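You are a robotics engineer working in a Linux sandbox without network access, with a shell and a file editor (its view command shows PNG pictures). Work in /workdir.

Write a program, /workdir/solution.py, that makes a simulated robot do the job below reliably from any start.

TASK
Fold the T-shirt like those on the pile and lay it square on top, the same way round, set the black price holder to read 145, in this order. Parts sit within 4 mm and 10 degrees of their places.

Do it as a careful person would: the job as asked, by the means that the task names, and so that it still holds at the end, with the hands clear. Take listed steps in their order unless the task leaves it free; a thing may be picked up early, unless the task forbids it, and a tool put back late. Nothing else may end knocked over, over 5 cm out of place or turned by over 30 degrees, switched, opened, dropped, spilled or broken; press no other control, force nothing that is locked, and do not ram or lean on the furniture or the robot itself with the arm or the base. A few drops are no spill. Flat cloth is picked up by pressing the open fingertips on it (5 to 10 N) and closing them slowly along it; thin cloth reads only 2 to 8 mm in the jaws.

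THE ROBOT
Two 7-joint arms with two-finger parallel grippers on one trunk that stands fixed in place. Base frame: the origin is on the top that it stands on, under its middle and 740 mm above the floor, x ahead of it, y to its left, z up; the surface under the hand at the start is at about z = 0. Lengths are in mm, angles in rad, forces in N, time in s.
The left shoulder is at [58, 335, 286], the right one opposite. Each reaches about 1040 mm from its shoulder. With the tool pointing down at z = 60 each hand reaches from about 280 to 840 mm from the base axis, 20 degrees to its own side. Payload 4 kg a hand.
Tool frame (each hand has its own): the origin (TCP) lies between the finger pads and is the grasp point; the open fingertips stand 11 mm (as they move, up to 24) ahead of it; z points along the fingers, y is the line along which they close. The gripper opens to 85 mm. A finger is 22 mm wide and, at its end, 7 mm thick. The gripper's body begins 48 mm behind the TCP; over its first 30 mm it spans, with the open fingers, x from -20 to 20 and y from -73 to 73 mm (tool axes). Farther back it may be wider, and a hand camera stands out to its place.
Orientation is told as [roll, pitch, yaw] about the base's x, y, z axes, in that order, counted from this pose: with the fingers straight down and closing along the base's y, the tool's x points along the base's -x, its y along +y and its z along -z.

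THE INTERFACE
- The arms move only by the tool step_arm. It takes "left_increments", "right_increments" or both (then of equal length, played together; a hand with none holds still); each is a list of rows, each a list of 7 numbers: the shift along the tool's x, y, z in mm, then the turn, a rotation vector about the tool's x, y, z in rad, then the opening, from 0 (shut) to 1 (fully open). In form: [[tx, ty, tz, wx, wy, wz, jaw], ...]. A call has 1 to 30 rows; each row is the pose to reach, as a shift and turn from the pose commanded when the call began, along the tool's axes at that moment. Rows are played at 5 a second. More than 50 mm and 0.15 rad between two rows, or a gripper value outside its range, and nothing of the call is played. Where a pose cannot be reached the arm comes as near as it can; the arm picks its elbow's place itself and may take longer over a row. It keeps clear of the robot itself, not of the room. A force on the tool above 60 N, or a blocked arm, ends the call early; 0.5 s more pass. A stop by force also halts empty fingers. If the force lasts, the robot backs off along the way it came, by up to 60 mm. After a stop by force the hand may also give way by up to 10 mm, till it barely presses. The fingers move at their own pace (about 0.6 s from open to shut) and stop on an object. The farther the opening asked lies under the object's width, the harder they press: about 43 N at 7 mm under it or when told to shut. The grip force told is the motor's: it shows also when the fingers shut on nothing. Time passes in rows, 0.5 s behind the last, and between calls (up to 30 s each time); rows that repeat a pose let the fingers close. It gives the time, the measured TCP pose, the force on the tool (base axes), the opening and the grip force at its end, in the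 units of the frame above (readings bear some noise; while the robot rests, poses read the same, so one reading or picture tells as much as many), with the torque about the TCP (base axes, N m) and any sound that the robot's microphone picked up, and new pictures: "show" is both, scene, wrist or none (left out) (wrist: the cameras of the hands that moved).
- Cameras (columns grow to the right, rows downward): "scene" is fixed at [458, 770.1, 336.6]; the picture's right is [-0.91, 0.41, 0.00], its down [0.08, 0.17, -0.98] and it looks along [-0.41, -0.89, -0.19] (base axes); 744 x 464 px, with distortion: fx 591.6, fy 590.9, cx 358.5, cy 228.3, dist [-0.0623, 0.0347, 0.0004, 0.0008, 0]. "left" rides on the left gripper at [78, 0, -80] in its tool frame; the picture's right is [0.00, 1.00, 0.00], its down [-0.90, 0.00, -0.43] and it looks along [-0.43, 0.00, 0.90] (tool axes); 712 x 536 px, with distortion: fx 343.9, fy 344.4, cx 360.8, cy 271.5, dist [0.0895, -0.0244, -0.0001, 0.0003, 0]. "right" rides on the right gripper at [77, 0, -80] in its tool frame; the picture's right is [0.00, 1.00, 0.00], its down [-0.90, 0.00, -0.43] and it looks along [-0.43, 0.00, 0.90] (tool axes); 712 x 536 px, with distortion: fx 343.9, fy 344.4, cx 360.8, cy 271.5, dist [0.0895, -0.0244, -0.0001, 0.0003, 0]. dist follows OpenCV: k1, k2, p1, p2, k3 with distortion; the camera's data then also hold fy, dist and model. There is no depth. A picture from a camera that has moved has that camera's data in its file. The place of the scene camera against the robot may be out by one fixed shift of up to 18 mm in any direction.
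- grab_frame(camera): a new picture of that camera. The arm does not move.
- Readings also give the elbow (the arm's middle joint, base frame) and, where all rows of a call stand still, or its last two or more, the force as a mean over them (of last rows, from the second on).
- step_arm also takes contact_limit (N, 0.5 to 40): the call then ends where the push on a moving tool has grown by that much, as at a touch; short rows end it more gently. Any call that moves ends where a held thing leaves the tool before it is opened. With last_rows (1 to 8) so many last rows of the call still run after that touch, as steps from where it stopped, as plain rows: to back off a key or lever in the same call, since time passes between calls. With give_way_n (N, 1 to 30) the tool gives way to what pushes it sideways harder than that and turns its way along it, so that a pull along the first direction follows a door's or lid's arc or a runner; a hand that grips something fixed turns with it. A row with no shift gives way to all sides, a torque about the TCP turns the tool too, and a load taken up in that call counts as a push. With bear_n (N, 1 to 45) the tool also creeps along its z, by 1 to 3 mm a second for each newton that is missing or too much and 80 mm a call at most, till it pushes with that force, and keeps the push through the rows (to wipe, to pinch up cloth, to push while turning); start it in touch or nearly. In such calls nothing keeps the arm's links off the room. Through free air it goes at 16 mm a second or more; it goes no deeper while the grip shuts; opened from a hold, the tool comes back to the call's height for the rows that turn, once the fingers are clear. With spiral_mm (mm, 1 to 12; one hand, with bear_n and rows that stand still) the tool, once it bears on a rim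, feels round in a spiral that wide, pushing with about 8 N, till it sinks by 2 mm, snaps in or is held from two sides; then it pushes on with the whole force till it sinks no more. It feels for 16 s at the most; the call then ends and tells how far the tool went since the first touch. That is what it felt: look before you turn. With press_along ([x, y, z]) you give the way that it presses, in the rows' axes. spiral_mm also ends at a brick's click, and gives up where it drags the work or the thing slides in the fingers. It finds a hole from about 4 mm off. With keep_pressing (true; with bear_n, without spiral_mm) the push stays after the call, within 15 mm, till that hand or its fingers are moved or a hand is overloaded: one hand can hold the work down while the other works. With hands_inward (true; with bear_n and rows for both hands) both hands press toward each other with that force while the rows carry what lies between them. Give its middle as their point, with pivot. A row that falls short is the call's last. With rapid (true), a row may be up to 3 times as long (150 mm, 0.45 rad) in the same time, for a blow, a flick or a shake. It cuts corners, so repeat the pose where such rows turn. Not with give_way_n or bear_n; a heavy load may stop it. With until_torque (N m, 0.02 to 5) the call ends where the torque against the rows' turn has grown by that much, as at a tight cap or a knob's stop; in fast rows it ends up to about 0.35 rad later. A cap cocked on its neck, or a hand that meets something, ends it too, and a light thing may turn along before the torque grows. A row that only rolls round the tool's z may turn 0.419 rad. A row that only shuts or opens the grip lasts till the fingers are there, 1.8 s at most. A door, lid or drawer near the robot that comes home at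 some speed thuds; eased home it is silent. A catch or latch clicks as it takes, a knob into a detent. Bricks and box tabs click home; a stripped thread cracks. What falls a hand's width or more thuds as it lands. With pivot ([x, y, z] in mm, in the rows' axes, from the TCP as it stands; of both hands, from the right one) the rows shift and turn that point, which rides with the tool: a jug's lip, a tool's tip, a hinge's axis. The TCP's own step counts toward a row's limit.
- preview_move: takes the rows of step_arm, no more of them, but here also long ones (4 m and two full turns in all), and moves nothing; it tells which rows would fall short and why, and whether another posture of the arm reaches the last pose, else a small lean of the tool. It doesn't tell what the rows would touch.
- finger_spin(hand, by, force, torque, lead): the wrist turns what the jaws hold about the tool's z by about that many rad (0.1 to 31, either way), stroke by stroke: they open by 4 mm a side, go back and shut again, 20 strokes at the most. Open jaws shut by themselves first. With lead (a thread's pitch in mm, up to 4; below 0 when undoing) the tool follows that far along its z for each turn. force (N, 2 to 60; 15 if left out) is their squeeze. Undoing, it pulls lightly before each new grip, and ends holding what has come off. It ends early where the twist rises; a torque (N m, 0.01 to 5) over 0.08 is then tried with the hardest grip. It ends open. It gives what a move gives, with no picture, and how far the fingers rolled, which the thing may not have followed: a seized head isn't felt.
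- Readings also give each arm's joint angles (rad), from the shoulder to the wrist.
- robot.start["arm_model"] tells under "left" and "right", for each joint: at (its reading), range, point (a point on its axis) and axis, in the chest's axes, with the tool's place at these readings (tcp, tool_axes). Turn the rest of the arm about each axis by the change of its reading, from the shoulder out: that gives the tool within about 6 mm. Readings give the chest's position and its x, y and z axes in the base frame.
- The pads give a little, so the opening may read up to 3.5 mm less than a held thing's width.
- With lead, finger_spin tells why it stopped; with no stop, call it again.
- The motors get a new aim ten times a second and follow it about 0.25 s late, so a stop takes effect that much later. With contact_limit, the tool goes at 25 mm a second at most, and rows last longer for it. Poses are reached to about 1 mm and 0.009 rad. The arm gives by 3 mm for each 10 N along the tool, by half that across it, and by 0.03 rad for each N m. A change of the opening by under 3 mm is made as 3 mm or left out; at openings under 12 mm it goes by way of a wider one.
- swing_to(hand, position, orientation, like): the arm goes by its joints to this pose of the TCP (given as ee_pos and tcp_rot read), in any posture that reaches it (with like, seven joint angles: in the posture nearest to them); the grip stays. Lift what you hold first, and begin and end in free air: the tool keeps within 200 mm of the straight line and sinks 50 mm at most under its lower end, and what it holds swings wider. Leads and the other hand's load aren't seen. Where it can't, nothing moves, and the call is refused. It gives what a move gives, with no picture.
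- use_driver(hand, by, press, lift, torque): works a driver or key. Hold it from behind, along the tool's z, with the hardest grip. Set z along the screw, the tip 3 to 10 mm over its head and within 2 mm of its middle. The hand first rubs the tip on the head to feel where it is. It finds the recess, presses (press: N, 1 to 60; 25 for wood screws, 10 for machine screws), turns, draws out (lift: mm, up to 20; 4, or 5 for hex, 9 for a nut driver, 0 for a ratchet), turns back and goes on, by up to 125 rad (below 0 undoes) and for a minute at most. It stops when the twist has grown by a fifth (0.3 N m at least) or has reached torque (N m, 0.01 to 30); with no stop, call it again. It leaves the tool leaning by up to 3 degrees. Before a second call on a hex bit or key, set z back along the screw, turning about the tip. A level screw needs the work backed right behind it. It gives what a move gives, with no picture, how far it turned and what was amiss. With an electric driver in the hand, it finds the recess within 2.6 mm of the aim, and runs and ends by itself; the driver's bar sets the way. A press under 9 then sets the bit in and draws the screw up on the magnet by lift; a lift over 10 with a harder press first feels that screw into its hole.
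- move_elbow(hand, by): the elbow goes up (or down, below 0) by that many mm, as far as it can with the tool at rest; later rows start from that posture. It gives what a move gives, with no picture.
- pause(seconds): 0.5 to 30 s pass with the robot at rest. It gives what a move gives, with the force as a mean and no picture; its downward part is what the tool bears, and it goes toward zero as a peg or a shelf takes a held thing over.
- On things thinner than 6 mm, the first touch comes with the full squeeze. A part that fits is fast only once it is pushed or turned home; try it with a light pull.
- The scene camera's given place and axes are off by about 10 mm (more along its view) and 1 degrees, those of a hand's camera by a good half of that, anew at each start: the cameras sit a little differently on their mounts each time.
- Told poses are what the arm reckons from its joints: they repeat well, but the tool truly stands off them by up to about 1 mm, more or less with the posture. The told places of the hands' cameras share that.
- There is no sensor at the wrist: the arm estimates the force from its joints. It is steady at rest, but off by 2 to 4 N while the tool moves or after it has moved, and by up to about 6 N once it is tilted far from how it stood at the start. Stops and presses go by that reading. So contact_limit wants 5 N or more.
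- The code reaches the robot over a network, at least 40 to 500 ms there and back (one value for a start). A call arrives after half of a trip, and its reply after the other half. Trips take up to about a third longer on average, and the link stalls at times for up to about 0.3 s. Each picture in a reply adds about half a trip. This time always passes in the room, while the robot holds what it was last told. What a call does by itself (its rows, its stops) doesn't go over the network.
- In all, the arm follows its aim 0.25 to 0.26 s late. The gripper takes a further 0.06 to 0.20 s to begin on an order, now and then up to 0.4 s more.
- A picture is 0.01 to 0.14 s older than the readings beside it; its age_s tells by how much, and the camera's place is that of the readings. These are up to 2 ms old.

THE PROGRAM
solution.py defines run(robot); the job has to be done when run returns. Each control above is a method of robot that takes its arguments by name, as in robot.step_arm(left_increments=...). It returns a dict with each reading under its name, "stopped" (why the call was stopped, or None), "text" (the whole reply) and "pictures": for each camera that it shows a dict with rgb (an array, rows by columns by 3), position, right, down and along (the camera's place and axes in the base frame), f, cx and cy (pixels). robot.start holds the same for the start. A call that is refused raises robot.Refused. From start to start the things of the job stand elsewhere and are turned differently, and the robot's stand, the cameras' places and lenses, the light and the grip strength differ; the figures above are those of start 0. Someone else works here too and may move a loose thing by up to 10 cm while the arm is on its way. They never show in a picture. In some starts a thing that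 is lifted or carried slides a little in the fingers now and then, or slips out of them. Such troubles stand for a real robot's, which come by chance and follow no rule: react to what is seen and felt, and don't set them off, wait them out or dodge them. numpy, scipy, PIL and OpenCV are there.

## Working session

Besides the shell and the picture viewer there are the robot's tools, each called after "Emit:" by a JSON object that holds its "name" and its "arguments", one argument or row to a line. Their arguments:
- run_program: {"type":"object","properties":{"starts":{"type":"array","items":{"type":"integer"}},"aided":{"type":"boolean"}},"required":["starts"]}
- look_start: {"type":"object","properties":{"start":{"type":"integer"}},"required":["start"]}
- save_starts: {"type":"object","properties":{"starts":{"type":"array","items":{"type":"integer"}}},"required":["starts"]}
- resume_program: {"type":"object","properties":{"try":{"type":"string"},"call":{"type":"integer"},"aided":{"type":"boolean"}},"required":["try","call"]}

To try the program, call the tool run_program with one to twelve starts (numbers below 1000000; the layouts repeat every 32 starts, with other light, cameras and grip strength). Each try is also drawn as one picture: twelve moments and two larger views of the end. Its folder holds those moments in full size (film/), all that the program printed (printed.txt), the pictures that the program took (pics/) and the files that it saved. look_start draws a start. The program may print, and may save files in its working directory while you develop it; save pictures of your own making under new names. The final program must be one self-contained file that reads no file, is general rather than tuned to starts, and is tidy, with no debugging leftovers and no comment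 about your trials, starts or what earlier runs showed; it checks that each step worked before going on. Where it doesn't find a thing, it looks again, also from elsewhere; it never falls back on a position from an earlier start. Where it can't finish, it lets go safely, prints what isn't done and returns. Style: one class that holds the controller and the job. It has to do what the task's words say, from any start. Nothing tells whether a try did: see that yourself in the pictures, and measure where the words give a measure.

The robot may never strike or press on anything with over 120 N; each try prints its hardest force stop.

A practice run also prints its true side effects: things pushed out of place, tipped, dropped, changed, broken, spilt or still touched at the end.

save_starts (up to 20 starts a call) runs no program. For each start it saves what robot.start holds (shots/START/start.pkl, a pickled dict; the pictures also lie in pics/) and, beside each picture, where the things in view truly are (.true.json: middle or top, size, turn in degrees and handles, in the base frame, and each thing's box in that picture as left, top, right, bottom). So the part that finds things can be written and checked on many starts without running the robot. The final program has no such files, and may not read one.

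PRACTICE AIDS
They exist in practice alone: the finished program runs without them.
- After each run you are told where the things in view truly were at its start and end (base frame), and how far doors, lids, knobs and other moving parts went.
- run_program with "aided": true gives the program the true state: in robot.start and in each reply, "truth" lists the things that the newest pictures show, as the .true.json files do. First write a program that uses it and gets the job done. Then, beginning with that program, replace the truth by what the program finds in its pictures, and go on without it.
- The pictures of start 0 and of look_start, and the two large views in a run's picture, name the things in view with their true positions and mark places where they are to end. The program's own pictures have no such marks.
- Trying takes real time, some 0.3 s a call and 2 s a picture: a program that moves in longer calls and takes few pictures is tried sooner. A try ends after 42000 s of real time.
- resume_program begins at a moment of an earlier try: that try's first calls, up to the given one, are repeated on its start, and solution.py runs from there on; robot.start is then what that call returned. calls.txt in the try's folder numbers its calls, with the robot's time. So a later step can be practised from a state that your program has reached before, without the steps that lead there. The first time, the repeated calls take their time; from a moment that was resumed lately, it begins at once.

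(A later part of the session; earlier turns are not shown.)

```bash
cd /workdir && sed -n 420,850p dev/job.py
```

```text
        change = turn - wrap(bearing(left - right) - np.pi / 2)
        first = {h: [aim(points[h][:2] + SIDE[h] * 10 * unit(right - left), points[h][2] + 70)] for h in HANDS}
        return joined(first, *[self.pair(middle + (1 - share) * ((left + right) / 2 - middle), turn - (1 - share) * change, span, height * z, change / 3)
                               for share, height in ((1 / 3, 0.6), (2 / 3, 0.9), (1, 1))])

    def stretch(self, most=570):
        """Draws the hands apart till the cloth is taut."""
        out = np.r_[unit(self.pose("left")[:3] - self.pose("right")[:3]) * (most - self.span()) / 2, 0, 0, 0]
        self.move({h: self.pose(h) + SIDE[h] * out for h in HANDS}, speed=60, contact_limit=5)
        return self.holds(HANDS)

    def lay(self, end, back, turn, drop):
        """Lays hanging cloth that long so that it trails from the hands at end along back, and lets go."""
        span = self.span() - 12
        steps = zip((1, 0.85, 0.6, 0.4, 0.2, 0), (1, 0.68, 0.42, 0.27, 0.13, 0), (0, 0, 0.3, 0.7, 1, 1))
        held = self.carry(joined(*[self.pair(end + way * back, turn, span - gather * max(span - 340, 0), 14 + height * (drop + 20))
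                                   for way, height, gather in steps]))
        self.put_down()
        return held

    def trail(self, hand, low):
        """Wishes that hang the shirt from one hand and draw it out over the table; the way to its far end."""
        start, end = np.array([520, self.lane - 80 * SIDE[hand]]), np.array([220, self.lane + 160 * SIDE[hand]])
        return [aim([400, self.lane], 400), aim(start, 590), aim(start + 0.15 * (end - start), 0.6 * 590 + 0.4 * low), aim(end, low)], unit(start - end)

    def hang_out(self, mask):
        """Hangs the shirt by one end, then by its lowest point, and lays it down held by the two farthest corners."""
        middle = GRID[mask].mean(0)
        grips = [self.corner(mask, way) for way in heading(np.arange(0, 6.28, 0.4))]
        grip = max(grips, key=lambda g: np.linalg.norm(g[0] - middle) - self.clearance(g[0]) - 3 * self.plan_pick({"right": g}, {"right": []})[1])
        for hand, low in (("right", 200), ("left", 280)):
            wishes, back = self.trail(hand, low)
            wishes = [aim(grip[0], 70), *wishes]
            if not self.pick({hand: grip}, {hand: wishes}, 0.5):
                return False
            self.drop([OTHER[hand]])
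            self.stand_by(OTHER[hand])
            if not self.carry({hand: wishes}):
                return False
            shots = [shot for x, y in ((380, 130), (520, 40)) for shot in self.glance({OTHER[hand]: (x, y)})]
            mask = self.find_shirt(shots)[0]
            if not mask.any():
                return False
            grip = self.corner(mask, back)
            note("trail", self.find_shirt(shots), [grip])
        if not self.pick({"right": grip}, {"right": [aim([400, self.lane - 200], 300)]}, 0.5):
            return False
        return self.spread(np.array([200, self.lane]), 310)

    def spread(self, end, drop, turn=0.0, back=None):
        """Lifts what both hands hold, draws it taut and lays it down."""
        if not self.carry(self.hoist({h: self.pose(h) for h in HANDS}, turn, drop + 45)) or not self.stretch():
            return False
        note("SPAN", self.span())
        return self.lay(end, np.array([min(drop + 80, 650 - end[0]), 0]) if back is None else back, turn, drop)

    def respread(self, grips, end, drop, turn=0.0, back=None):
        return self.pick(grips, self.hoist({h: np.r_[g[0], 0] for h, g in grips.items()}, turn, drop + 45)) and self.spread(end, drop, turn, back)

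    def spread_by_apex(self, mask):
        """Lays the shirt down anew by the corner that hung lowest and the nearer of the two that were held."""
        apex = self.corner(mask, heading(0.0))
        ends = {h: self.corner(mask, unit([-1, SIDE[h]])) for h in HANDS}
        hand = min(HANDS, key=lambda h: abs(np.linalg.norm(ends[h][0] - apex[0]) - 280))
        grips = {hand: ends[hand], OTHER[hand]: apex}
        note("apex", None, grips.values())
        return self.respread(grips, np.array([175, self.lane - 25 * SIDE[hand]]), 420)

    def spread_by_hem(self, corners, face_up):
        """Lays the shirt face down by its hem. Where the hands would cross, it first gets a quarter turn."""
        grips = dict(zip(HANDS, corners[::-1] if face_up == (self.ahead > 0) else corners))
        turn = wrap(bearing(grips["left"][0] - grips["right"][0]) - np.pi / 2)
        note("hem", None, corners)
        if abs(turn) > 1.85:
            quarter, end = -np.sign(turn) * np.pi / 2, np.array([375, self.lane + 80])
            if not self.respread({h: grips[OTHER[h]] for h in HANDS}, end, 412, quarter, np.array([0, -200])):
                return False
            mask = self.look()[0]
            ways = {h: -SIDE[h] * across(heading(quarter)) for h in HANDS}
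            grips = {h: self.corner(mask, unit(way + [0, 1]), end + 150 * way + [0, 15]) for h, way in ways.items()}
            note("quarter", None, grips.values())
        end = np.array([self.hem_x + 28 * self.ahead, self.lane])
        return self.respread(grips, end, 412, back=np.array([(650 if self.ahead > 0 else 260) - end[0], 0]))

    def lay_out(self):
        """Gets the shirt to lie flat on its face, turned against the pile. Gives its place and outline."""
        spreads = 0
        for _ in range(10):
            mask, colours = self.look()
            if not mask.any():
                mask, colours = self.find_shirt(self.survey(40))
            if not mask.any():
                return None
            place, corners = self.find_hem(mask)
            face_up = self.shows_print(mask, colours)
            if corners and not face_up and self.ahead * np.cos(place[2]) > 0.95:
                place = self.find_middle(mask, place)
                note("flat", (place, self.flatness(mask, place)))
                if min(self.flatness(mask, place) - FLAT) > 0 and self.ahead * np.cos(place[2]) > 0.978:
                    return place, mask
            if corners:
                spreads = int(self.spread_by_hem(corners, face_up))
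            elif 0 < spreads < 3:
                spreads = (spreads + 1) * self.spread_by_apex(mask)
            else:
                spreads = int(self.hang_out(mask))
            self.put_down()
        return None

    def fold_over(self, moves, opening=0.35):
        """Takes points of the cloth's edge, one a hand, in arcs to their goals and lays them down there at a height."""
        grips, arcs = [], []
        for start, goal, z in moves:
            way, height = unit(goal - start), 14 + 0.31 * np.linalg.norm(goal - start)
            grips.append((start, way))
            arcs.append([aim(start + share * (goal - start), rise * height + share * z * (1 - rise), lean=-lean * way)
                         for share, rise, lean in ((0.15, 0.7, 0), (0.5, 1, 0), (0.85, 0.7, 0.3), (1, 0, 0.4))])
        if len(moves) == 1:
            self.stand_by(OTHER[self.hand_for(moves[0][0])])
            hands = [self.hand_for(moves[0][0])]
        else:
            hands = min(HANDS, HANDS[::-1], key=lambda order: self.plan_pick(dict(zip(order, grips)), dict(zip(order, arcs)))[0])
        grips, arcs = dict(zip(hands, grips)), dict(zip(hands, arcs))
        note("grips", None, grips.values())
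        if self.pick(grips, arcs, opening):
            self.carry(arcs, speed=150)
            self.grip(hands, opening)
            self.carry({h: [aim(self.pose(h)[:2] + 20 * way, self.pose(h)[2] + 80, lean=-0.4 * way)] for h, (_, way) in grips.items()})
        self.drop()

    @staticmethod
    def overhangs(mask, place, side):
        """Moves that fold in the hem's corner and the sleeve on one side, as far as they lie beyond the crease."""
        points = local(GRID[mask], place) * [1, side]
        hem = np.percentile(points[:, 0], 1)
        moves = []
        for first, last, crease, z in ((hem + 22, hem + 40, CREASES[0], 14), (290, 375, CREASES[1], 22)):
            part = points[(points[:, 0] > first) & (points[:, 0] < last)]
            if len(part) and part[:, 1].max() > crease + 18:
                x, y = part[part[:, 1] > part[:, 1].max() - 12, 0].mean(), part[:, 1].max() - 11
                moves.append((*placed(np.array([[x, y], [x, 2 * crease - y]]) * [1, side], place), z))
        return moves

    def fold_sides(self, place, mask):
        """Folds the flat shirt to a strip. Gives the strip's place, half sides and outline, if it is even."""
        for _ in range(5):
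            moves = max((self.overhangs(mask, place, side) for side in (1, -1)), key=len)
            if moves:
                self.fold_over(moves)
                mask = self.look()[0]
        strip, half, fill, excess = self.find_box(mask, place[2])
        note("strip", (strip, half, fill, excess), strip)
        return (strip, half, mask) if half[0] > 178 and 72 < half[1] < 104 and excess < 26 else None

    @staticmethod
    def roll(points, way, track):
        """Wishes that take both hands from their points along a track of shifts along way, heights and leans."""
        return {h: [aim(points[h][:2] + shift * way, z, lean=lean * way) for shift, z, lean in track] for h in HANDS}

    def fold_shoulders(self, place, half, mask):
        """Draws the strip out by its shoulders and rolls them back over the hem, so low that the sleeves stay in.

        Half way it looks where the hem has come to lie. Gives the packet's place and half sides, if it is neat.
        """
        points, ahead, grips = local(GRID[mask & (GRID[..., 0] < self.edge + 4)], place), heading(place[2]), {}
        beyond = 4 * FOLDED[0] + 22 - 2 * half[0]
        for hand in HANDS:
            side = SIDE[hand] * self.ahead
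            y = side * (np.percentile(side * points[points[:, 0] > points[:, 0].max() - 60, 1], 98) - 15)
            grips[hand] = placed([points[abs(points[:, 1] - y) < 8, 0].max() - 18, y], place), -ahead
        note("grips", None, grips.values())
        track = ((25, 40, 0), (130, 65, 0.3), (115, 110, 0.3), (15, 128, 0.3), (-130, 122, 0.1), (-330, 26, 0.5))
        if not self.pick(grips, self.roll({h: grips[h][0] for h in HANDS}, ahead, track)):
            return None
        held = {h: self.pose(h)[:2] for h in HANDS}
        far, width = (held["left"] + held["right"]) / 2 + 130 * ahead, (held["left"] - held["right"]) @ across(ahead)
        self.carry(self.roll(held, ahead, track[:-1]), speed=150)
        found = self.find_shirt([self.picture(h) for h in HANDS])
        note("look", found)
        points = local(GRID[found[0]], place)
        if not len(points):
            return None
        end = np.percentile(points[:, 0], 1.5)
        hem = placed([end, np.percentile(points[points[:, 0] < end + 60, 1], [3, 97]).mean()], place)
        way = unit(far - hem)
        note("roll", (local(hem, place), wrap(bearing(way) - place[2]), width))
        ends = {h: hem - beyond * way + SIDE[h] * width / 2 * across(way) for h in HANDS}
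        self.carry(self.roll(ends, way, ((60, 78, 0.4), (0, 26, 0.5))), speed=150)
        self.grip(HANDS, 0.4)
        self.carry(self.roll(ends, way, ((-20, 106, 0.4),)))
        mask, colours = self.look(hem[0] + 50 * self.ahead)
        packet, half, fill, excess = self.find_box(mask, bearing(-way))
        note("packet", (packet, half, fill, excess, self.shows_print(mask, colours)), packet)
        return (packet, half) if abs(half - FOLDED).max() < 20 and excess < 26 and self.shows_print(mask, colours) else None

    def scoops(self, packet, half, depth):
        """The way on which both hands take the packet by its sides near the fold and lay it on the pile, collar first."""
        here = np.r_[placed([CLAMP - half[0], 0], packet), packet[2]]
        there = np.r_[placed([CLAMP - half[0], 0], self.pile), packet[2] + wrap(self.pile[2] - packet[2])]
        stations = [(here, *station) for station in ((0, -52, 80), (0, -52, 10), (0, 0, 10), (0, 0, 60), (20, 0, PILE_TOP + 190))]
        stations += [(there, ahead, reach, PILE_TOP + z) for ahead, reach, z in
                     ((135, 0, 190), (125, 0, 150), (65, 0, 105), (20, 0, 60), (0, 0, 24), (0, -55, 30), (0, -55, 130))]
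        ways = {}
        for hand in HANDS:
            side, options = -SIDE[hand] * self.ahead, []
            for toe, tilt, camera in itertools.product(np.arange(-0.8, 0.81, 0.1), (0.55, 0.7, 0.85), (0, np.pi)):
                inward = side * (toe - np.pi / 2)
                yaw = inward + side * np.pi / 2 + camera
                way = np.array([np.r_[placed([ahead, side * (half[1] - depth)] + reach * heading(inward), place), z, place[2] + yaw, tilt * heading(inward - yaw)]
                                for place, ahead, reach, z in stations])
                way[:, 3] -= 2 * np.pi * np.round(self.posture(hand, way)[5].mean() / (2 * np.pi))
                strain = self.strain({hand: way, OTHER[hand]: np.broadcast_to(self.rest(OTHER[hand]), way.shape)}).max()
                options.append((strain + 25 * toe ** 2 - 40 * tilt + 2 * abs(self.posture(hand, way)[5]).max(), way, (strain, toe, tilt, camera)))
            ways[hand] = min(options, key=lambda option: option[0])[1]
            note("scoop", (hand, np.round(min(options, key=lambda option: option[0])[2], 2)))
        return [dict(zip(HANDS, way)) for way in zip(*ways.values())]

    def transfer(self, packet, half):
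        """Scoops the packet up with all its layers, draws it taut and lays it on the pile."""
        self.locate_pile()
        above, beside, under, lifted, *laying, down, out, clear = self.scoops(packet, half, 27)
        self.travel({h: np.r_[above[h], 0.6] for h in HANDS})
        self.move({h: beside[h] + [0, 0, 28, 0, 0, 0] for h in HANDS})
        for hand in HANDS:
            self.move({hand: beside[hand]}, speed=25, contact_limit=5)
        level = {h: self.pose(h)[2] for h in HANDS}
        for deeper in (0, 0.25):
            thin = [h for h in HANDS if self.jaw[h] or self.now[h + "_finger_gap"] < 5]
            if thin:
                self.grip(thin, 0.6)
                self.move({h: np.r_[(under[h] + deeper * (under[h] - beside[h]))[:2], level[h], under[h][3:]] for h in thin}, speed=60)
                self.grip(thin, 0.0)
                note("gaps", [self.now[h + "_finger_gap"] for h in HANDS])
        if not self.holds(HANDS):
            return False
        self.move({h: np.r_[self.pose(h)[:2], lifted[h][2:]] for h in HANDS}, speed=150)
        self.stretch(self.span() + 44)
        wider = (self.span() - np.linalg.norm(lifted["left"][:2] - lifted["right"][:2])) / 2 - 3
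        note("wider", wider)
        for way in (*laying, down, out, clear):
            apart = unit(way["left"][:2] - way["right"][:2])
            for hand in HANDS:
                way[hand][:2] += SIDE[hand] * wider * apart
        if not self.move(*laying[:2], speed=150) or not self.holds(HANDS):
            return False
        note("scene")
        self.move(*laying[2:], down, speed=120)
        self.grip(HANDS, 0.4)
        self.move(out, clear, speed=120)
        return True

    def take_off(self):
        """Lifts the shirt straight up off the pile."""
        hand, point = self.hand_for(self.pile), placed([20, 0], self.pile)
        wishes = {hand: [aim(point, PILE_TOP + z) for z in (150, 390)]}
        self.stand_by(OTHER[hand])
        if self.pick({hand: (point, heading(self.pile[2]))}, wishes, 0.5, PILE_TOP + 20):
            self.carry(wishes)

    def fold_shirt(self):
        """Lays the shirt out, folds it and stacks it; begins anew where a step comes out badly."""
        for _ in range(4):
            flat = self.lay_out()
            if not flat:
                return False
            strip = self.fold_sides(*flat)
            packet = strip and self.fold_shoulders(*strip)
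            if packet and self.transfer(*packet):
                return True
            self.put_down()
        return False

    # ------------------------------------------------------------------ seeing

    def picture(self, hand):
        shot = self.call("grab_frame", camera=hand)["pictures"][hand]
        return {**self.mounted(shot, self.mount[hand]), "open": self.jaw[hand] > 0.9}

    def view(self, hand, target, yaw, distance, lean=0.0):
        """Pictures of a point with the camera on the side yaw: one, or none where the arm can't."""
        steps = np.array([0, -0.2, 0.2, -0.4, 0.4])
        poses = np.array(list(itertools.product([0], [0], [0], wrap(yaw) + np.array([0, -2, 2]) * np.pi, lean + steps, steps)))
        poses[:, :3] = target - axes(poses) @ (CAMERA + distance * SIGHT)
        strain = self.strain_of(hand, poses)
        best = np.argmin(strain + 10 * np.hypot(poses[:, 4] - lean, poses[:, 5]) + 0.1 * abs(poses[:, 3] - self.pose(hand)[3]))
        if strain[best] > 5:
            return []
        self.travel({hand: np.r_[poses[best], not self.holds([hand])]})
        return [self.picture(hand)]

    @staticmethod
    def mounted(shot, fix):
        """The picture with its camera shifted and turned on its mount by fix."""
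        frame = np.array([shot["right"], shot["down"], shot["along"]])
        right, down, along = Rotation.from_rotvec(fix[3:] / 400).as_matrix() @ frame
        return {**shot, "position": shot["position"] + fix[:3] @ frame, "right": right, "down": down, "along": along}

    @staticmethod
    def project(shot, points):
        off = np.asarray(points, float) - shot["position"]
        depth = np.maximum(off @ shot["along"], 1e-3)
        x, y = np.clip(off @ shot["right"] / depth, -1.6, 1.6), np.clip(off @ shot["down"] / depth, -1.6, 1.6)
        k1, k2, p1, p2, k3 = shot["dist"]
        r = np.minimum(x * x + y * y, 2.0)
        gain = 1 + r * (k1 + r * (k2 + r * k3))
        return np.stack([shot["cx"] + shot["f"] * (x * gain + 2 * p1 * x * y + p2 * (r + 2 * x * x)),
                         shot["cy"] + shot["fy"] * (y * gain + p1 * (r + 2 * y * y) + 2 * p2 * x * y)], -1)

    @staticmethod
    def rays(shot, pixels):
        lens = np.array([[shot["f"], 0, shot["cx"]], [0, shot["fy"], shot["cy"]], [0, 0, 1]])
        flat = cv2.undistortPoints(np.array(pixels, float).reshape(-1, 1, 2), lens, np.array(shot["dist"], float))[:, 0]
        return flat[:, :1] * shot["right"] + flat[:, 1:] * shot["down"] + shot["along"]

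    def ground(self, shot, pixels, z=0.0):
        rays = self.rays(shot, pixels)
        return shot["position"] + rays * ((z - shot["position"][2]) / rays[:, 2:])

    def sample(self, shot, points, image=None):
        """The picture's values at an array of points; nan outside of it and behind the fingers."""
        image = shot["rgb"] if image is None else image
        u, v = np.moveaxis(self.project(shot, points).astype(np.float32), -1, 0)
        values = cv2.remap(image, u, v, cv2.INTER_LINEAR).astype(np.float32)
        hidden = (v > 335) & (abs(u - shot["cx"]) > 100) if shot.get("open", True) else v > np.where(abs(u - shot["cx"]) < 75, 295, 372)
        values[hidden | (u < 1) | (u > image.shape[1] - 2) | (v < 1) | (v > image.shape[0] - 2)] = np.nan
        return values

    def overhead(self, shots, z, grid=GRID):
        """A map of the plane at height z: the median of the pictures, black where none shows it."""
        stack = np.sort([self.sample(shot, raised(grid, z)) for shot in shots], 0)
        count = np.isfinite(stack).sum(0, keepdims=True)
        return np.nan_to_num(np.take_along_axis(stack, np.maximum(count - 1, 0) // 2, 0) + np.take_along_axis(stack, count // 2, 0))[0] / 2

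    def matches(self, shots, reach):
        """Pixels at which pairs of pictures show the same spot of the table's plane."""
        step, size = 1.5, 18
        middle = np.mean([shot["position"][:2] for shot in shots], 0)
        grid = raised(np.stack(np.meshgrid(*[np.arange(m - 360, m + 360, step) for m in middle], indexing="ij"), -1), 0.0)
        edge, maps, found = size + reach, [], []
        for shot in shots:
            flat = self.sample(shot, grid, np.log(cv2.GaussianBlur(shot["rgb"].astype(np.float32).mean(2), (0, 0), 0.7) + 12))
            seen = cv2.erode(np.isfinite(flat).astype(np.uint8), np.ones((41, 41)))
            flat = np.nan_to_num(flat, nan=np.nanmean(flat))
            detail = cv2.GaussianBlur(flat, (0, 0), 0.8) - cv2.GaussianBlur(flat, (0, 0), 4)
            maps.append((np.tanh(detail / 0.02), np.pad(seen[edge:-edge - 1, edge:-edge - 1], (edge, edge + 1))))
        for i, j in itertools.combinations(range(len(shots)), 2):
            (first, seen), (second, also_seen) = maps[i], maps[j]
            spots, pairs = cv2.goodFeaturesToTrack(first, 120, 0.02, 14, mask=seen & also_seen, blockSize=15), []
            for x, y in [] if spots is None else spots[:, 0].astype(int):
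                score = cv2.matchTemplate(second[y - edge:y + edge + 1, x - edge:x + edge + 1],
                                          first[y - size:y + size + 1, x - size:x + size + 1], cv2.TM_CCOEFF_NORMED)
                _, best, _, (u, v) = cv2.minMaxLoc(score)
                if best > 0.55 and 0 < min(u, v) and max(u, v) < 2 * reach:
                    w = score[v - 1:v + 2, u - 1:u + 2].astype(float)
                    twist = (w[0, 0] + w[2, 2] - w[0, 2] - w[2, 0]) / 4
                    curve = np.array([[w[:, 1] @ [1, -2, 1], twist], [twist, w[1] @ [1, -2, 1]]])
                    if np.linalg.eigvalsh(curve)[1] < -0.008:
                        peak = np.array([v, u]) - reach - np.linalg.solve(curve, [w[2, 1] - w[0, 1], w[1, 2] - w[1, 0]]) / 2
                        pairs.append((grid[y, x], grid[y, x] + np.r_[peak * step, 0]))
            if pairs:
                found.append((i, j, *(self.project(shots[k], spots) for k, spots in zip((i, j), zip(*pairs)))))
        return found

    def calibrate(self, shots):
        """Finds how a hand's camera sits on its mount, from the grain of the table in several of its pictures."""
        fix = np.zeros(6)
        for reach, scales in ((24, (8, 3, 1.5)), (5, (1, 0.6))):
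            matches = self.matches([self.mounted(shot, fix) for shot in shots], reach)

            def misses(trial):
                moved = [self.mounted(shot, trial) for shot in shots]
                return np.concatenate([self.ground(moved[i], a) - self.ground(moved[j], b) for i, j, a, b in matches])[:, :2]

            for scale in np.repeat(scales, 4) if matches else ():
                miss = misses(fix)
                slope = np.stack([misses(fix + step) - miss for step in np.eye(6)], -1).reshape(-1, 6)
                weighted = slope.T * np.repeat((1 + (miss ** 2).sum(1) / scale ** 2) ** -2, 2)
                fix = fix - np.linalg.solve(weighted @ slope + 0.05 * np.eye(6), weighted @ miss.ravel() + 0.05 * fix)
        return fix

    def survey(self, shift=0.0):
        """Pictures of the whole table from both hands, with which their cameras are calibrated."""
        shots = {h: [] for h in HANDS}
        self.mount = {h: np.zeros(6) for h in HANDS}
        for poses in zip(*SURVEY.values()):
            self.travel({h: np.r_[pose[0] + shift, pose[1], pose[2] + shift, pose[3:], not self.holds([h])] for h, pose in zip(SURVEY, poses)})
            for hand in HANDS:
                shots[hand].append(self.picture(hand))
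        self.mount = {h: self.calibrate(shots[h]) for h in HANDS}
        return [self.mounted(shot, self.mount[h]) for h in HANDS for shot in shots[h]]

    @staticmethod
    def search(score, mean, spread, rounds=10, count=300):
        """Maximises score, which rates rows of numbers, by drawing ever nearer round the best."""
        random = np.random.default_rng(0)
        mean, shape = np.array(mean, float), np.diag(np.array(spread, float))
        for _ in range(rounds):
            trials = mean + random.standard_normal((count, len(mean))) @ shape
            best = trials[np.argsort(-score(trials))[:count // 10]]
            mean, shape = best.mean(0), np.linalg.cholesky(0.75 * np.cov(best.T) + 0.25 * shape.T @ shape).T
        return mean, score(mean[None])[0]

    def fit_edges(self, shots, edges, place, spread):
        """The place near the given one at which a thing's edges lie best on those in the pictures, and how well."""
        counts = [max(2, int(np.linalg.norm(b - a) / 7)) for a, b in edges]
        points = np.concatenate([np.linspace(a, b, count + 2)[1:-1] for (a, b), count in zip(edges, counts)])
        along = np.repeat(unit(edges[:, 1] - edges[:, 0]), counts, 0)
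        for blur, share in ((2.0, 1.0), (0.7, 0.3)):
            views, turn = [], frames(place)
            for shot in shots:
                image = cv2.GaussianBlur(np.log(cv2.GaussianBlur(shot["rgb"].astype(np.float32), (0, 0), 0.5) + 12), (0, 0), blur)
                dv, du = np.gradient(image, axis=(0, 1))
                u, v = across(unit(self.project(shot, place[:3] + (points + along) @ turn.T) - self.project(shot, place[:3] + points @ turn.T))).T
                views.append((shot, blur * np.stack([du * du, 2 * du * dv, dv * dv], -1).sum(2), np.c_[u * u, u * v, v * v]))

            def score(places):
                where = places[:, None, :3] + points @ frames(places).swapaxes(1, 2)
                step = np.sqrt(np.maximum(np.nan_to_num([(self.sample(shot, where, image) * way).sum(-1) for shot, image, way in views]), 0))
                return (step / (step + 0.12)).mean((0, 2))

            place, quality = self.search(score, place, share * np.array(spread))
        return place, quality

    @staticmethod
    def bar(angle, hx, hy, cell, y=0.0, hole=None):
        """A kernel that averages a map over a turned rectangle, or over a frame round a hole."""
        size = int(np.hypot(hx, hy + abs(y)) / cell) + 2
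        grid = cell * (np.moveaxis(np.indices((2 * size + 1,) * 2), 0, -1) - size)
        off = abs(np.stack([grid @ heading(angle), grid @ across(heading(angle)) - y], -1))
        outer, inner = (np.clip((half - off) / cell + 0.5, 0, 1).prod(-1) for half in ([hx, hy], hole or [-cell, -cell]))
        return ((outer - inner) / (outer - inner).sum()).astype(np.float32)
```

```bash
cd /workdir && sed -n 850,1281p dev/job.py
```

```text
        return ((outer - inner) / (outer - inner).sum()).astype(np.float32)

    def rectangles(self, inside, outside, hx, hy, rim=12):
        """For each cell of GRID, the best score and turn of a rectangle rated by two maps: in it and round it."""
        angles = np.arange(0, np.pi, 0.08)
        scores = np.array([cv2.filter2D(inside.astype(np.float32), -1, self.bar(a, hx - 4, hy - 4, CELL))
                           + cv2.filter2D(outside.astype(np.float32), -1, self.bar(a, hx + 4 + rim, hy + 4 + rim, CELL, hole=[hx + 4, hy + 4]))
                           for a in angles])
        return scores.max(0), angles[scores.argmax(0)]

    def off_robot(self):
        feet = np.array([*(s[:2] for s in self.shoulder.values()), self.boxes["stand"][:2]])
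        return np.linalg.norm(GRID[:, :, None] - feet, axis=-1).min(-1) > 90

    # ------------------------------------------------------------------ seeing the shirts

    def find_pile(self, shots, where=True):
        """The place of the pile, turned toward the collar, which lies away from the print; and how well it fits."""
        blue = is_blue(self.overhead(shots, PILE_TOP)) & where
        filled = sum(patches(cv2.morphologyEx(blue.astype(np.uint8), cv2.MORPH_CLOSE, np.ones((7, 7))), 5000), np.zeros(blue.shape))
        score, angle = self.rectangles(filled, -filled, *FOLDED)
        best = np.unravel_index(score.argmax(), score.shape)
        near = np.linalg.norm(GRID - GRID[best], axis=-1) < 190
        points, inside = GRID[near][::3], 2 * filled[near][::3] - 1

        def overlap(places):
            return np.array([np.clip((FOLDED - abs(local(points, p))).min(-1) / 6 + 0.5, 0, 1) @ inside for p in places])

        place = self.search(overlap, np.r_[GRID[best], angle[best]], [3, 3, 0.04], 5, 60)[0]
        within = local(GRID, place)
        if within[~blue & (abs(within) < FOLDED - 14).all(-1), 0].sum() > 0:
            place[2] += np.pi
        return np.r_[place[:2], wrap(place[2])], score[best]

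    def locate_pile(self):
        """Looks at the pile from close by, and notes where it lies now."""
        shots = self.views(np.r_[self.pile[:2], PILE_TOP], self.pile[2] + np.pi * np.array([0.5, 1, 1.5]), 330, -0.25)
        pile, fit = self.find_pile(shots, np.linalg.norm(GRID - self.pile[:2], axis=-1) < 250) if shots else (None, 0)
        note("pile", (self.pile, pile, fit, len(shots)))
        if fit > 0.8:
            self.pile = np.r_[pile[:2], self.pile[2] + wrap(2 * (pile[2] - self.pile[2])) / 2]
            self.boxes["pile"] = (*self.pile, *(FOLDED + 10), PILE_TOP + 4)

    def find_edge(self, shots, y):
        """The x at which the table ends ahead of the robot, near this y."""
        strip = self.overhead(shots, 0.0)[:, abs(GRID[0, :, 1] - y) < 130]
        tint = np.log((strip[..., 0] + 8) / (strip[..., 2] + 8))
        wood = np.median(tint[(GRID[:, 0, 0] > 130) & (GRID[:, 0, 0] < 500)][tint[(GRID[:, 0, 0] > 130) & (GRID[:, 0, 0] < 500)] > 0])
        like = (abs(tint - wood) < 0.3 * wood) | is_blue(strip)
        return GRID[np.cumsum((like.mean(1) - 0.5) * (GRID[:, 0, 0] > 200)).argmax(), 0, 0]

    def find_shirt(self, shots):
        """The cells of GRID that the loose shirt covers in all pictures, and their colours."""
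        x, y, turn, hx, hy, top = self.boxes["pile"]
        corners = placed(ring(hx - 6, hy - 6, 0)[:, 0], np.array([x, y, turn]))
        votes, views = [], []
        for shot in shots:
            hull = cv2.convexHull(self.project(shot, raised(corners, top)).astype(np.int32))
            image = np.dstack([shot["rgb"], cv2.fillConvexPoly(np.zeros(shot["rgb"].shape[:2], np.uint8), hull, 255)])
            view = self.sample(shot, raised(GRID, 6.0), image)
            view[view[..., 3] > 0] = np.nan
            views.append(view[..., :3])
            blue = cv2.morphologyEx(is_blue(view[..., :3]).astype(np.uint8), cv2.MORPH_CLOSE, np.ones((7, 7)))
            votes.append(np.where(np.isnan(view[..., 0]), 0, 2 * sum(patches(blue, 200), np.zeros(blue.shape)) - 1))
        mask = (np.sum(votes, 0) > 0) & ((abs(local(GRID, np.array([x, y, turn]))) - [hx, hy]).max(-1) > -10)
        found = patches(cv2.morphologyEx(mask.astype(np.uint8), cv2.MORPH_CLOSE, np.ones((3, 3))), 2500)
        return (found[0] if found else mask & False), np.array(views)

    def glance(self, spots):
        """Pictures of the lane from above, for each hand from an x and a distance to its side."""
        self.travel({h: np.array([x, self.lane + y * SIDE[h], 400, SIDE[h] * np.pi / 2, -0.12, 0, 1]) for h, (x, y) in spots.items()})
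        return [self.picture(h) for h in spots]

    def look(self, x=None):
        found = self.find_shirt(self.glance({h: (x or self.hem_x + 225 * self.ahead, 130) for h in HANDS}))
        note("look", found)
        return found

    @staticmethod
    def shape(points):
        """1 at the points that lie on the flat shirt, else 0."""
        drawn = cv2.fillPoly(np.zeros((600, 600), np.uint8), [(SHIRT + [100, 300]).astype(np.int32)[:, ::-1]], 1)
        index = np.clip(points + [100, 300], 0, 599).astype(int)
        return drawn[index[..., 0], index[..., 1]]

    def find_hem(self, mask):
        """The place of the flat shirt that covers the cloth best, and grips at its hem's corners if both lie open."""
        def weight(points):
            hem = np.clip(1 - points[..., 0] / 120, 0, 1) * (0.5 + abs(points[..., 1]) / 153)
            rim = (points[..., 0] > -25) & (points[..., 0] < 170) & (abs(points[..., 1]) < 178)
            return np.where(self.shape(points), 1 + hem, -2.0 * rim).astype(np.float32)

        coarse, cells = mask[::4, ::4].astype(np.float32), 4 * CELL * (np.moveaxis(np.indices((81, 81)), 0, -1) - 40)
        angles = np.arange(0, 2 * np.pi, 0.1)
        scores = np.array([cv2.filter2D(coarse, -1, weight(local(cells, np.array([0, 0, a])) + [200, 0]), borderType=cv2.BORDER_CONSTANT) for a in angles])
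        best = np.unravel_index(scores.argmax(), scores.shape)
        points = GRID[::2, ::2][mask[::2, ::2]]
        place = self.search(lambda places: np.array([weight(local(points, np.r_[p[:2], p[2]]) + [200, 0]).sum() for p in places]),
                            np.r_[GRID[::4, ::4][best[1:]], angles[best[0]]], [4, 4, 0.04], 4, 60)[0]
        place = np.r_[placed([-200, 0], place), wrap(place[2])]
        wanted = placed([[0, 153], [0, -153]], place)
        corners = [self.corner(mask, heading(place[2] + side * 0.75 * np.pi), near) for side, near in zip((1, -1), wanted)]
        body = mask[(abs(local(GRID, place) - [120, 0]) < [110, 140]).all(-1)].mean()
        off = max(np.linalg.norm(point - near) for (point, _), near in zip(corners, wanted))
        note("hemfit", (round(body, 2), round(off), mask.sum() * 4 / 125000), place)
        return place, corners if off < 62 and body > 0.88 else None

    def find_middle(self, mask, place):
        """The place of the flat shirt by its sides and shoulders, however its sleeves and hem lie."""
        points = GRID[::2, ::2][np.linalg.norm(GRID[::2, ::2] - placed([200, 0], place), axis=-1) < 300]
        covered = mask[::2, ::2][np.linalg.norm(GRID[::2, ::2] - placed([200, 0], place), axis=-1) < 300]
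        x, y = local(points, place).T
        weight = (2.0 * covered - 1) * (x > 50) * ((abs(y) < 125) | (x < 225))
        best = self.search(lambda places: np.array([weight @ self.shape(local(points, p) + [200, 0]) for p in places]),
                           np.r_[placed([200, 0], place), place[2]], [8, 6, 0.04], 6, 60)[0]
        return np.r_[placed([-200, 0], best), best[2]]

    @staticmethod
    def find_box(mask, turn):
        """The rectangle, turned about so, that holds the cloth but for its tips.

        Gives its place and half sides, the share of it that is filled, and how far the tips stick out.
        """
        points, boxes = GRID[mask] if mask.any() else GRID[0, :1], []
        for trial in turn + np.arange(-0.3, 0.3, 0.01):
            low, high = np.percentile(local(points, np.array([0, 0, trial])), [3, 97], axis=0)
            boxes.append((np.r_[placed((low + high) / 2, np.array([0, 0, trial])), trial], (high - low) / 1.88))
        place, half = min(boxes, key=lambda box: box[1].prod())
        out = (abs(local(points, place)) - half).max(-1)
        return place, half, (out < 0).sum() * CELL ** 2 / (4 * half.prod() + 1), out.max()

    def flatness(self, mask, place):
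        """Shares of the flat shirt's outline that are filled: each sleeve and shoulder, the collar and the body."""
        points = local(GRID, place)
        inside, x, y = self.shape(points) > 0, points[..., 0], points[..., 1]
        parts = [y > 165, y < -165, (x > 345) & (y > 60), (x > 345) & (y < -60), (x > 345) & (abs(y) < 60), x < 250]
        return np.array([mask[inside & part].mean() for part in parts])

    @staticmethod
    def shows_print(mask, colours):
        inner = cv2.erode(mask.astype(np.uint8), np.ones((9, 9))) > 0
        light = np.fmin.reduce(colours[:, inner, 0] / (colours[:, inner, 2] + 10))
        return (light > 0.85).sum() * CELL ** 2 > 500

    def corner(self, mask, way, near=None, inset=16):
        """A grip at the cloth's farthest point in a direction: a point just inside of it, and the way in."""
        points = GRID[mask & (GRID[..., 0] < self.edge - 6)]
        if near is not None:
            points = points[np.linalg.norm(points - near, axis=1) < np.linalg.norm(points - near, axis=1).min() + 70]
        end = points[(points @ way).argmax()]
        points = points[np.linalg.norm(points - end, axis=1) < 50]
        inward = unit(points.mean(0) - end)
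        depth = points @ inward
        return points[depth < depth.min() + 2 * inset].mean(0) * 0.5 + (end + inset * inward) * 0.5, inward

    def choose_lane(self, y):
        """The y, near the given one, at which the flat shirt keeps clearest of the other things."""
        outline = np.concatenate([np.linspace(a, b, 6) for a, b in zip(SHIRT, SHIRT[1:])] + [[[x, y] for x in (380, 420) for y in (-235, 235)]])
        options = y + np.arange(-120, 121, 5)
        points = outline * [self.ahead, 1] + np.c_[np.full(len(options), self.hem_x), options][:, None]
        gaps = np.min([(abs(local(points, np.array(box[:3]))) - box[3:5]).max(-1) for box in self.boxes.values()], 0)
        return options[np.exp(-gaps / 20).sum(1).argmin()]

    # ------------------------------------------------------------------ the price

    def find_holder(self, shots, where=True):
        """The rough place of the holder: a colourless bar on the warm colours of the table and boards."""
        image = self.overhead(shots, 14.0)
        warmth = (image[..., 0] - image[..., 2]) / (image.sum(-1) + 20)
        warmth /= np.median(warmth[image.sum(-1) > 60])
        grey = np.clip(1.6 - 2 * abs(warmth), 0, 1) * image.any(-1) * self.off_robot()
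        score, angle = self.rectangles(grey, np.clip(2 * warmth - 0.6, 0, 1), 78, 25)
        best = np.unravel_index((score * where).argmax(), score.shape)
        return np.r_[GRID[best], 31, angle[best], 0, 0]

    def find_board(self, shots):
        """The place of the brown board near the holder that the tiles stand on."""
        image = self.overhead(shots, 5.0)
        red = np.log((image[..., 0] + 8) / (image[..., 1] + 8))
        brown = np.clip((red - np.median(red[image.sum(-1) > 60])) / 0.06 - 0.7, 0, 1)
        score, angle = self.rectangles(brown, -brown, 85, 100)
        best = np.unravel_index((score - np.linalg.norm(GRID - self.holder[:2], axis=-1) / 1000).argmax(), score.shape)
        return np.r_[GRID[best], 6, angle[best], 0, 0]

    def find_tiles(self, shots, near):
        """Places of upright tiles: outlines at the height of their tops that all pictures show alike."""
        steps, angles = np.arange(-140, 140, 1.0), np.arange(0, np.pi, 0.13)
        grid = np.stack(np.meshgrid(near[0] + steps, near[1] + steps, indexing="ij"), -1)
        slopes = np.array([np.gradient(cv2.GaussianBlur(np.log(self.sample(shot, raised(grid, TILE_TOP)) + 12), (0, 0), 0.8), axis=(0, 1)) for shot in shots])
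        seen, scores = np.isfinite(slopes).all((1, 4)).sum(0), []
        for angle in angles:
            total = 0
            for way, hx, hy, y, weight in ((angle + np.pi / 2, 0.5, 15, 3, 1.0), (angle, 0.5, 2, 18, 0.5)):
                step = np.nan_to_num(np.linalg.norm(np.tensordot(heading(way), slopes, (0, 1)), axis=-1))
                step = ((step / (step + 0.08)).sum(0) / (seen + 1)).astype(np.float32)
                total += weight * np.minimum(*(cv2.filter2D(step, -1, self.bar(way + np.pi / 2, hy, hx, 1.0, side)) for side in (y, -y)))
            scores.append(total)
        score, angle = np.max(scores, 0), angles[np.argmax(scores, 0)]
        places = []
        for _ in range(len(PRICE) + 3):
            best = np.unravel_index(score.argmax(), score.shape)
            places.append(self.fit_edges(shots, TILE, np.r_[grid[best], TILE_TOP, angle[best], 0, 0], [2, 2, 0.5, 0.05, 0.001, 0.001])[0])
            score[np.linalg.norm(grid - grid[best], axis=-1) < 25] = -9
        return places

    def faces(self, shots, place):
        """The front of a tile in each picture that shows it well: 1 on the tile's colour, less on ink."""
        x, z = np.meshgrid(np.arange(-15, 15, 0.5), np.arange(-3, -40, -0.5))
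        turn, faces = frames(place), []
        for shot in shots:
            grey = self.sample(shot, place[:3] + np.stack([x, 0 * x - 3, z], -1) @ turn.T).sum(-1) + 10
            if unit(shot["position"] - place[:3]) @ turn[:, 1] < -0.3 and np.isfinite(grey).all():
                faces.append(np.minimum(grey / np.percentile(grey, 70), 1).astype(np.float32))
        return faces

    @staticmethod
    def likeness(face, digit):
        """How well (up to 1) a tile's front shows this digit, upright."""
        if face.std() < 0.06:
            return 0.0
        drawn = cv2.putText(np.zeros((200, 200), np.uint8), digit, (40, 160), cv2.FONT_HERSHEY_SIMPLEX, 5.5, 255, 28)
        x, y, width, height = cv2.boundingRect(drawn)
        scores = []
        for tall, wide in itertools.product((48, 54, 60), (0.55, 0.65, 0.8)):
            ink = cv2.resize(drawn[y:y + height, x:x + width], (int(wide * tall * width / height), tall), interpolation=cv2.INTER_AREA)
            ink = np.pad(ink, ((3, 3), ((48 - ink.shape[1]) // 2,) * 2)).astype(np.float32)
            scores.append(cv2.matchTemplate(np.pad(1 - face, ((4, 0), (0, 0))), ink, cv2.TM_CCOEFF_NORMED).max())
        return max(scores)

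    def read(self, shots, place):
        """How surely the pictures show a digit of the price on a tile at this place, and which."""
        faces = self.faces(shots, place)
        return max((sum(self.likeness(face, digit) for face in faces) / max(len(faces), 1.1), digit) for digit in PRICE)

    def hand_for(self, point):
        return min(HANDS, key=lambda h: abs(np.linalg.norm(point[:2] - self.shoulder[h][:2]) - 430))

    def views(self, target, yaws, distance, lean=0.0):
        """Pictures of a point from several sides, by the hand that holds a tile or else suits it best."""
        hand = max(HANDS, key=lambda h: (self.holds([h]), h == self.hand_for(target)))
        self.stand_by(OTHER[hand])
        ahead = bearing(target - self.shoulder[hand])
        yaws = sorted(wrap(np.array(yaws) - ahead) + ahead, key=lambda yaw: yaw * np.sign(ahead - self.pose(hand)[3] + 1e-6))
        return [shot for yaw in yaws for shot in self.view(hand, target, yaw, distance, lean)]

    def stand_by(self, hand):
        if np.linalg.norm(self.pose(hand)[:3] - self.rest(hand)[:3]) > 20:
            self.travel({hand: self.rest(hand)})

    def rest(self, hand):
        return np.r_[self.shoulder[hand][:2] + [330, SIDE[hand] * 150], 330, 0, 0, 0]

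    def fronts(self, place):
        """Slanting pictures of the fronts of tiles that stand round this place and are turned like it."""
        front = -frames(place)[:, 1]
        return self.views(place[:3] + 85 * front - 25 * UP, bearing(front) + np.array([-1.0, 0, 1.0]), 200, -0.2)

    def locate_holder(self):
        """Finds the holder from close by: where it last stood, else near there, else anywhere on the table."""
        for reach in (0, 150, 2000):
            near = np.linalg.norm(GRID - self.holder[:2], axis=-1) < max(reach, 150)
            rough = self.find_holder(self.survey(30), near) if reach else self.holder
            shots = self.views(rough[:3], rough[3] + np.pi * np.array([0, 0.5, 1, 1.5]), 190)
            starts = (rough, self.find_holder(shots, near)) if shots else ()
            place, fit = max((self.fit_edges(shots, HOLDER, start, [3, 3, 2, 0.04, 0.03, 0.05]) for start in starts), key=lambda f: f[1], default=(rough, 0))
            note("holder", (place, fit))
            if fit > 0.36:
                self.holder = self.facing(place, self.holder[3])
                return True
        return False

    @staticmethod
    def facing(place, yaw):
        """The place of a thing that is alike from both sides, turned as near to yaw as it can be."""
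        turns = np.round((yaw - place[3]) / np.pi)
        return np.r_[place[:3], place[3] + turns * np.pi, place[4:] * (-1) ** turns]

    def locate_tiles(self, digits):
        """The places of these digits' tiles, as far as they stand on or near the board."""
        shots = self.views(self.board[:3] + 30 * UP, self.board[3] + np.pi * np.array([0, 0.5, 1, 1.5]), 270, -0.15)
        places = self.find_tiles(shots, self.board) if shots else []
        places = [place for place in places if (abs(local(place, self.holder[[0, 1, 3]])) > [85, 25]).any()]
        places = [self.facing(place, places[0][3] + turn) for turn in (0, np.pi) for place in places]
        found = {}
        for first in sorted(places[::len(places) // 2 or 1], key=lambda place: -self.read(shots, place)[0]):
            if not set(digits) <= set(found):
                shots += self.fronts(first)
                readings = sorted(((*self.read(shots, place), place) for place in places), key=lambda reading: reading[0])
                note("read", [(round(r[0], 2), r[1], r[2][:2].round().tolist()) for r in readings[::-1][:5]])
                found = {digit: place for sure, digit, place in readings if sure > 0.66 and digit in digits}
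        return found

    def seat(self, digit):
        """The place of a digit's tile when it is in the holder."""
        return np.r_[self.holder[:3] + frames(self.holder) @ [PITCH * (PRICE.index(digit) - 1), 0, TILE_HEIGHT - SLOT_DEPTH], self.holder[3:]]

    @staticmethod
    def holding(place, yaw, lean):
        """The pose of a hand that holds a tile at a place by its faces, with this yaw and lean against it."""
        turn = frames(place)
        return as_pose(place[:3] - TILE_GRIP * turn[:, 2], turn @ axes([0, 0, 0, yaw, lean, 0]), place[3] + yaw)

    def choose_hold(self, tile, seat):
        """The hand, yaw and lean with which a tile is best taken from its place to its seat."""
        options = []
        for hand, yaw, lean in itertools.product(HANDS, np.pi * np.arange(-2, 3), np.arange(-0.6, 0.61, 0.1)):
            poses = np.array([self.holding(tile, yaw, lean), self.holding(seat, yaw, lean)])
            poses = np.r_[poses, poses + [0, 0, 70, 0, 0, 0]]
            roll = self.posture(hand, poses)[5]
            options.append((self.strain_of(hand, poses).max() + 20 * abs(lean) + abs(roll).max() + 50 * (hand != self.hand_for(tile)), hand, yaw, lean))
        return min(options)[1:]

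    def missing(self):
        """The digits that the holder doesn't show in their seats."""
        shots = self.fronts(self.seat(PRICE[1]))
        readings = {digit: self.read(shots, self.seat(digit)) for digit in PRICE}
        note("seated", readings)
        return [digit for digit, (sure, seen) in readings.items() if sure < 0.5 or seen != digit]

    def take_tile(self, hand, pose):
        """Grips a tile by its faces and draws it out of its stand, if it is there."""
        up = np.r_[UP, 0, 0, 0]
        self.travel({hand: np.r_[pose + 70 * up, 0.3]})
        self.move({hand: pose + (TILE_GRIP + 12) * up})
        if self.move({hand: pose}, speed=25, contact_limit=9):
            self.grip([hand], 0.0)
        if abs(self.now[hand + "_finger_gap"] - 6) > 1:
            self.grip([hand], 0.3)
        self.move({hand: pose + 20 * up}, speed=50)
        self.move({hand: pose + 80 * up})
        return self.holds([hand])

    def put_tile(self, hand, pose, out):
        """Lowers the held tile till it touches and loosens the grip. While the tile then stands too high, feels for the slot."""
        def above(height):
            return {hand: pose + np.r_[height * out, 0, 0, 0]}

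        self.move({hand: pose + np.r_[80 * UP, 0, 0, 0]}, above(SLOT_DEPTH + 26))
        note("tile", hand)
        if not self.holds([hand]):
            return False
        if self.move(above(-5), speed=25, contact_limit=7):
            self.move(above(70))
            return False
        note("short", (self.pose(hand) - pose)[:3])
        for _ in range(3):
            self.grip([hand], 0.16)
            self.move(above(TILE_GRIP + 5), speed=60)
            self.grip([hand], 0.0)
            if not self.holds([hand]):
                break
            self.grip([hand], 0.16)
            self.move(above(SLOT_DEPTH), speed=60)
            self.grip([hand], 0.0)
            self.move(*[above(SLOT_DEPTH)] * 3, bear_n=7, spiral_mm=6, press_along=(-out @ self.tool(hand)[1]).tolist())
            note("spiral", (self.pose(hand) - pose)[:3])
            pose = self.pose(hand) - np.r_[((self.pose(hand) - pose)[:3] @ out) * out, 0, 0, 0]
        self.grip([hand], 0.25)
        self.move(above(70))
        return True

    def insert(self, tile, digit):
        """Takes a tile from its place to its seat; finds the holder anew where the seat isn't felt."""
        tile = np.r_[tile[:3], self.holder[3] + wrap(tile[3] - self.holder[3]), tile[4:]]
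        hand, yaw, lean = self.choose_hold(tile, self.seat(digit))
        if not self.take_tile(hand, self.holding(tile, yaw, lean)):
            return False
        for _ in range(3):
            if self.put_tile(hand, self.holding(self.seat(digit), yaw, lean), frames(self.holder)[:, 2]):
                return True
            if not self.holds([hand]) or not self.locate_holder():
                break
        if self.holds([hand]):
            self.put_tile(hand, self.holding(tile, yaw, lean), UP)
        return False

    def set_price(self):
        """Puts the tiles into the holder one by one, looking anew before each, till it reads the price."""
        self.boxes["pile"] = (*self.boxes["pile"][:5], PILE_TOP + 50)
        del self.boxes["board"], self.boxes["holder"]
        missing, failures = list(PRICE), 0
        while failures < 5 and self.locate_holder():
            tiles = self.locate_tiles(missing)
            note("tiles", tiles)
            if tiles and len(missing) == len(PRICE):
                self.holder = self.facing(self.holder, next(iter(tiles.values()))[3])
            digit = min(tiles, key=lambda d: np.linalg.norm(tiles[d][:2] - self.holder[:2]), default=None)
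            if digit and self.insert(tiles[digit], digit):
                missing.remove(digit)
            else:
                failures += 1
                if not digit:
                    self.board = self.find_board(self.survey(15 * failures))
            if not (missing and digit) and self.locate_holder():
                missing = self.missing()
                if not missing:
                    return True
        return False

    # ------------------------------------------------------------------ the job

    def map_table(self, shots):
        """Notes the things to keep clear of, and chooses the lane in which the shirt is folded."""
        self.pile, fit = self.find_pile(shots)
        self.boxes["pile"] = (*self.pile, *(FOLDED + 10), PILE_TOP + 4)
        self.holder = self.find_holder(shots)
        self.board = self.find_board(shots)
        self.boxes["holder"] = (*self.holder[[0, 1, 3]], 78, 25, 35)
        self.boxes["board"] = (*self.board[[0, 1, 3]], 75, 100, TILE_TOP + 2)
        mask = self.find_shirt(shots)[0]
        if fit < 0.75 or not mask.any():
            return False
        y = GRID[mask][:, 1].mean()
        self.ahead, self.edge = -np.sign(np.cos(self.pile[2])), self.find_edge(shots, y)
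        self.hem_x = np.clip(self.edge - 410, 145, 200) if self.ahead > 0 else min(self.edge - 25, 720)
        self.lane = self.choose_lane(y)
        note("map", (self.pile, fit, self.edge, self.lane))
        return True

    def run(self):
        if not any(self.map_table(self.survey(shift)) for shift in (0, 50)):
            print("Not done: the shirt or its pile was not found, so nothing was folded and the price is not set.")
        elif not self.fold_shirt():
            print("Not done: the shirt does not lie folded on the pile, and the price is not set.")
        elif not self.set_price():
            print("Not done: the holder does not read", PRICE)
        self.put_down()
        self.travel({h: np.r_[self.rest(h), 1.0] for h in HANDS})


def run(robot):
    Job(robot).run()
```

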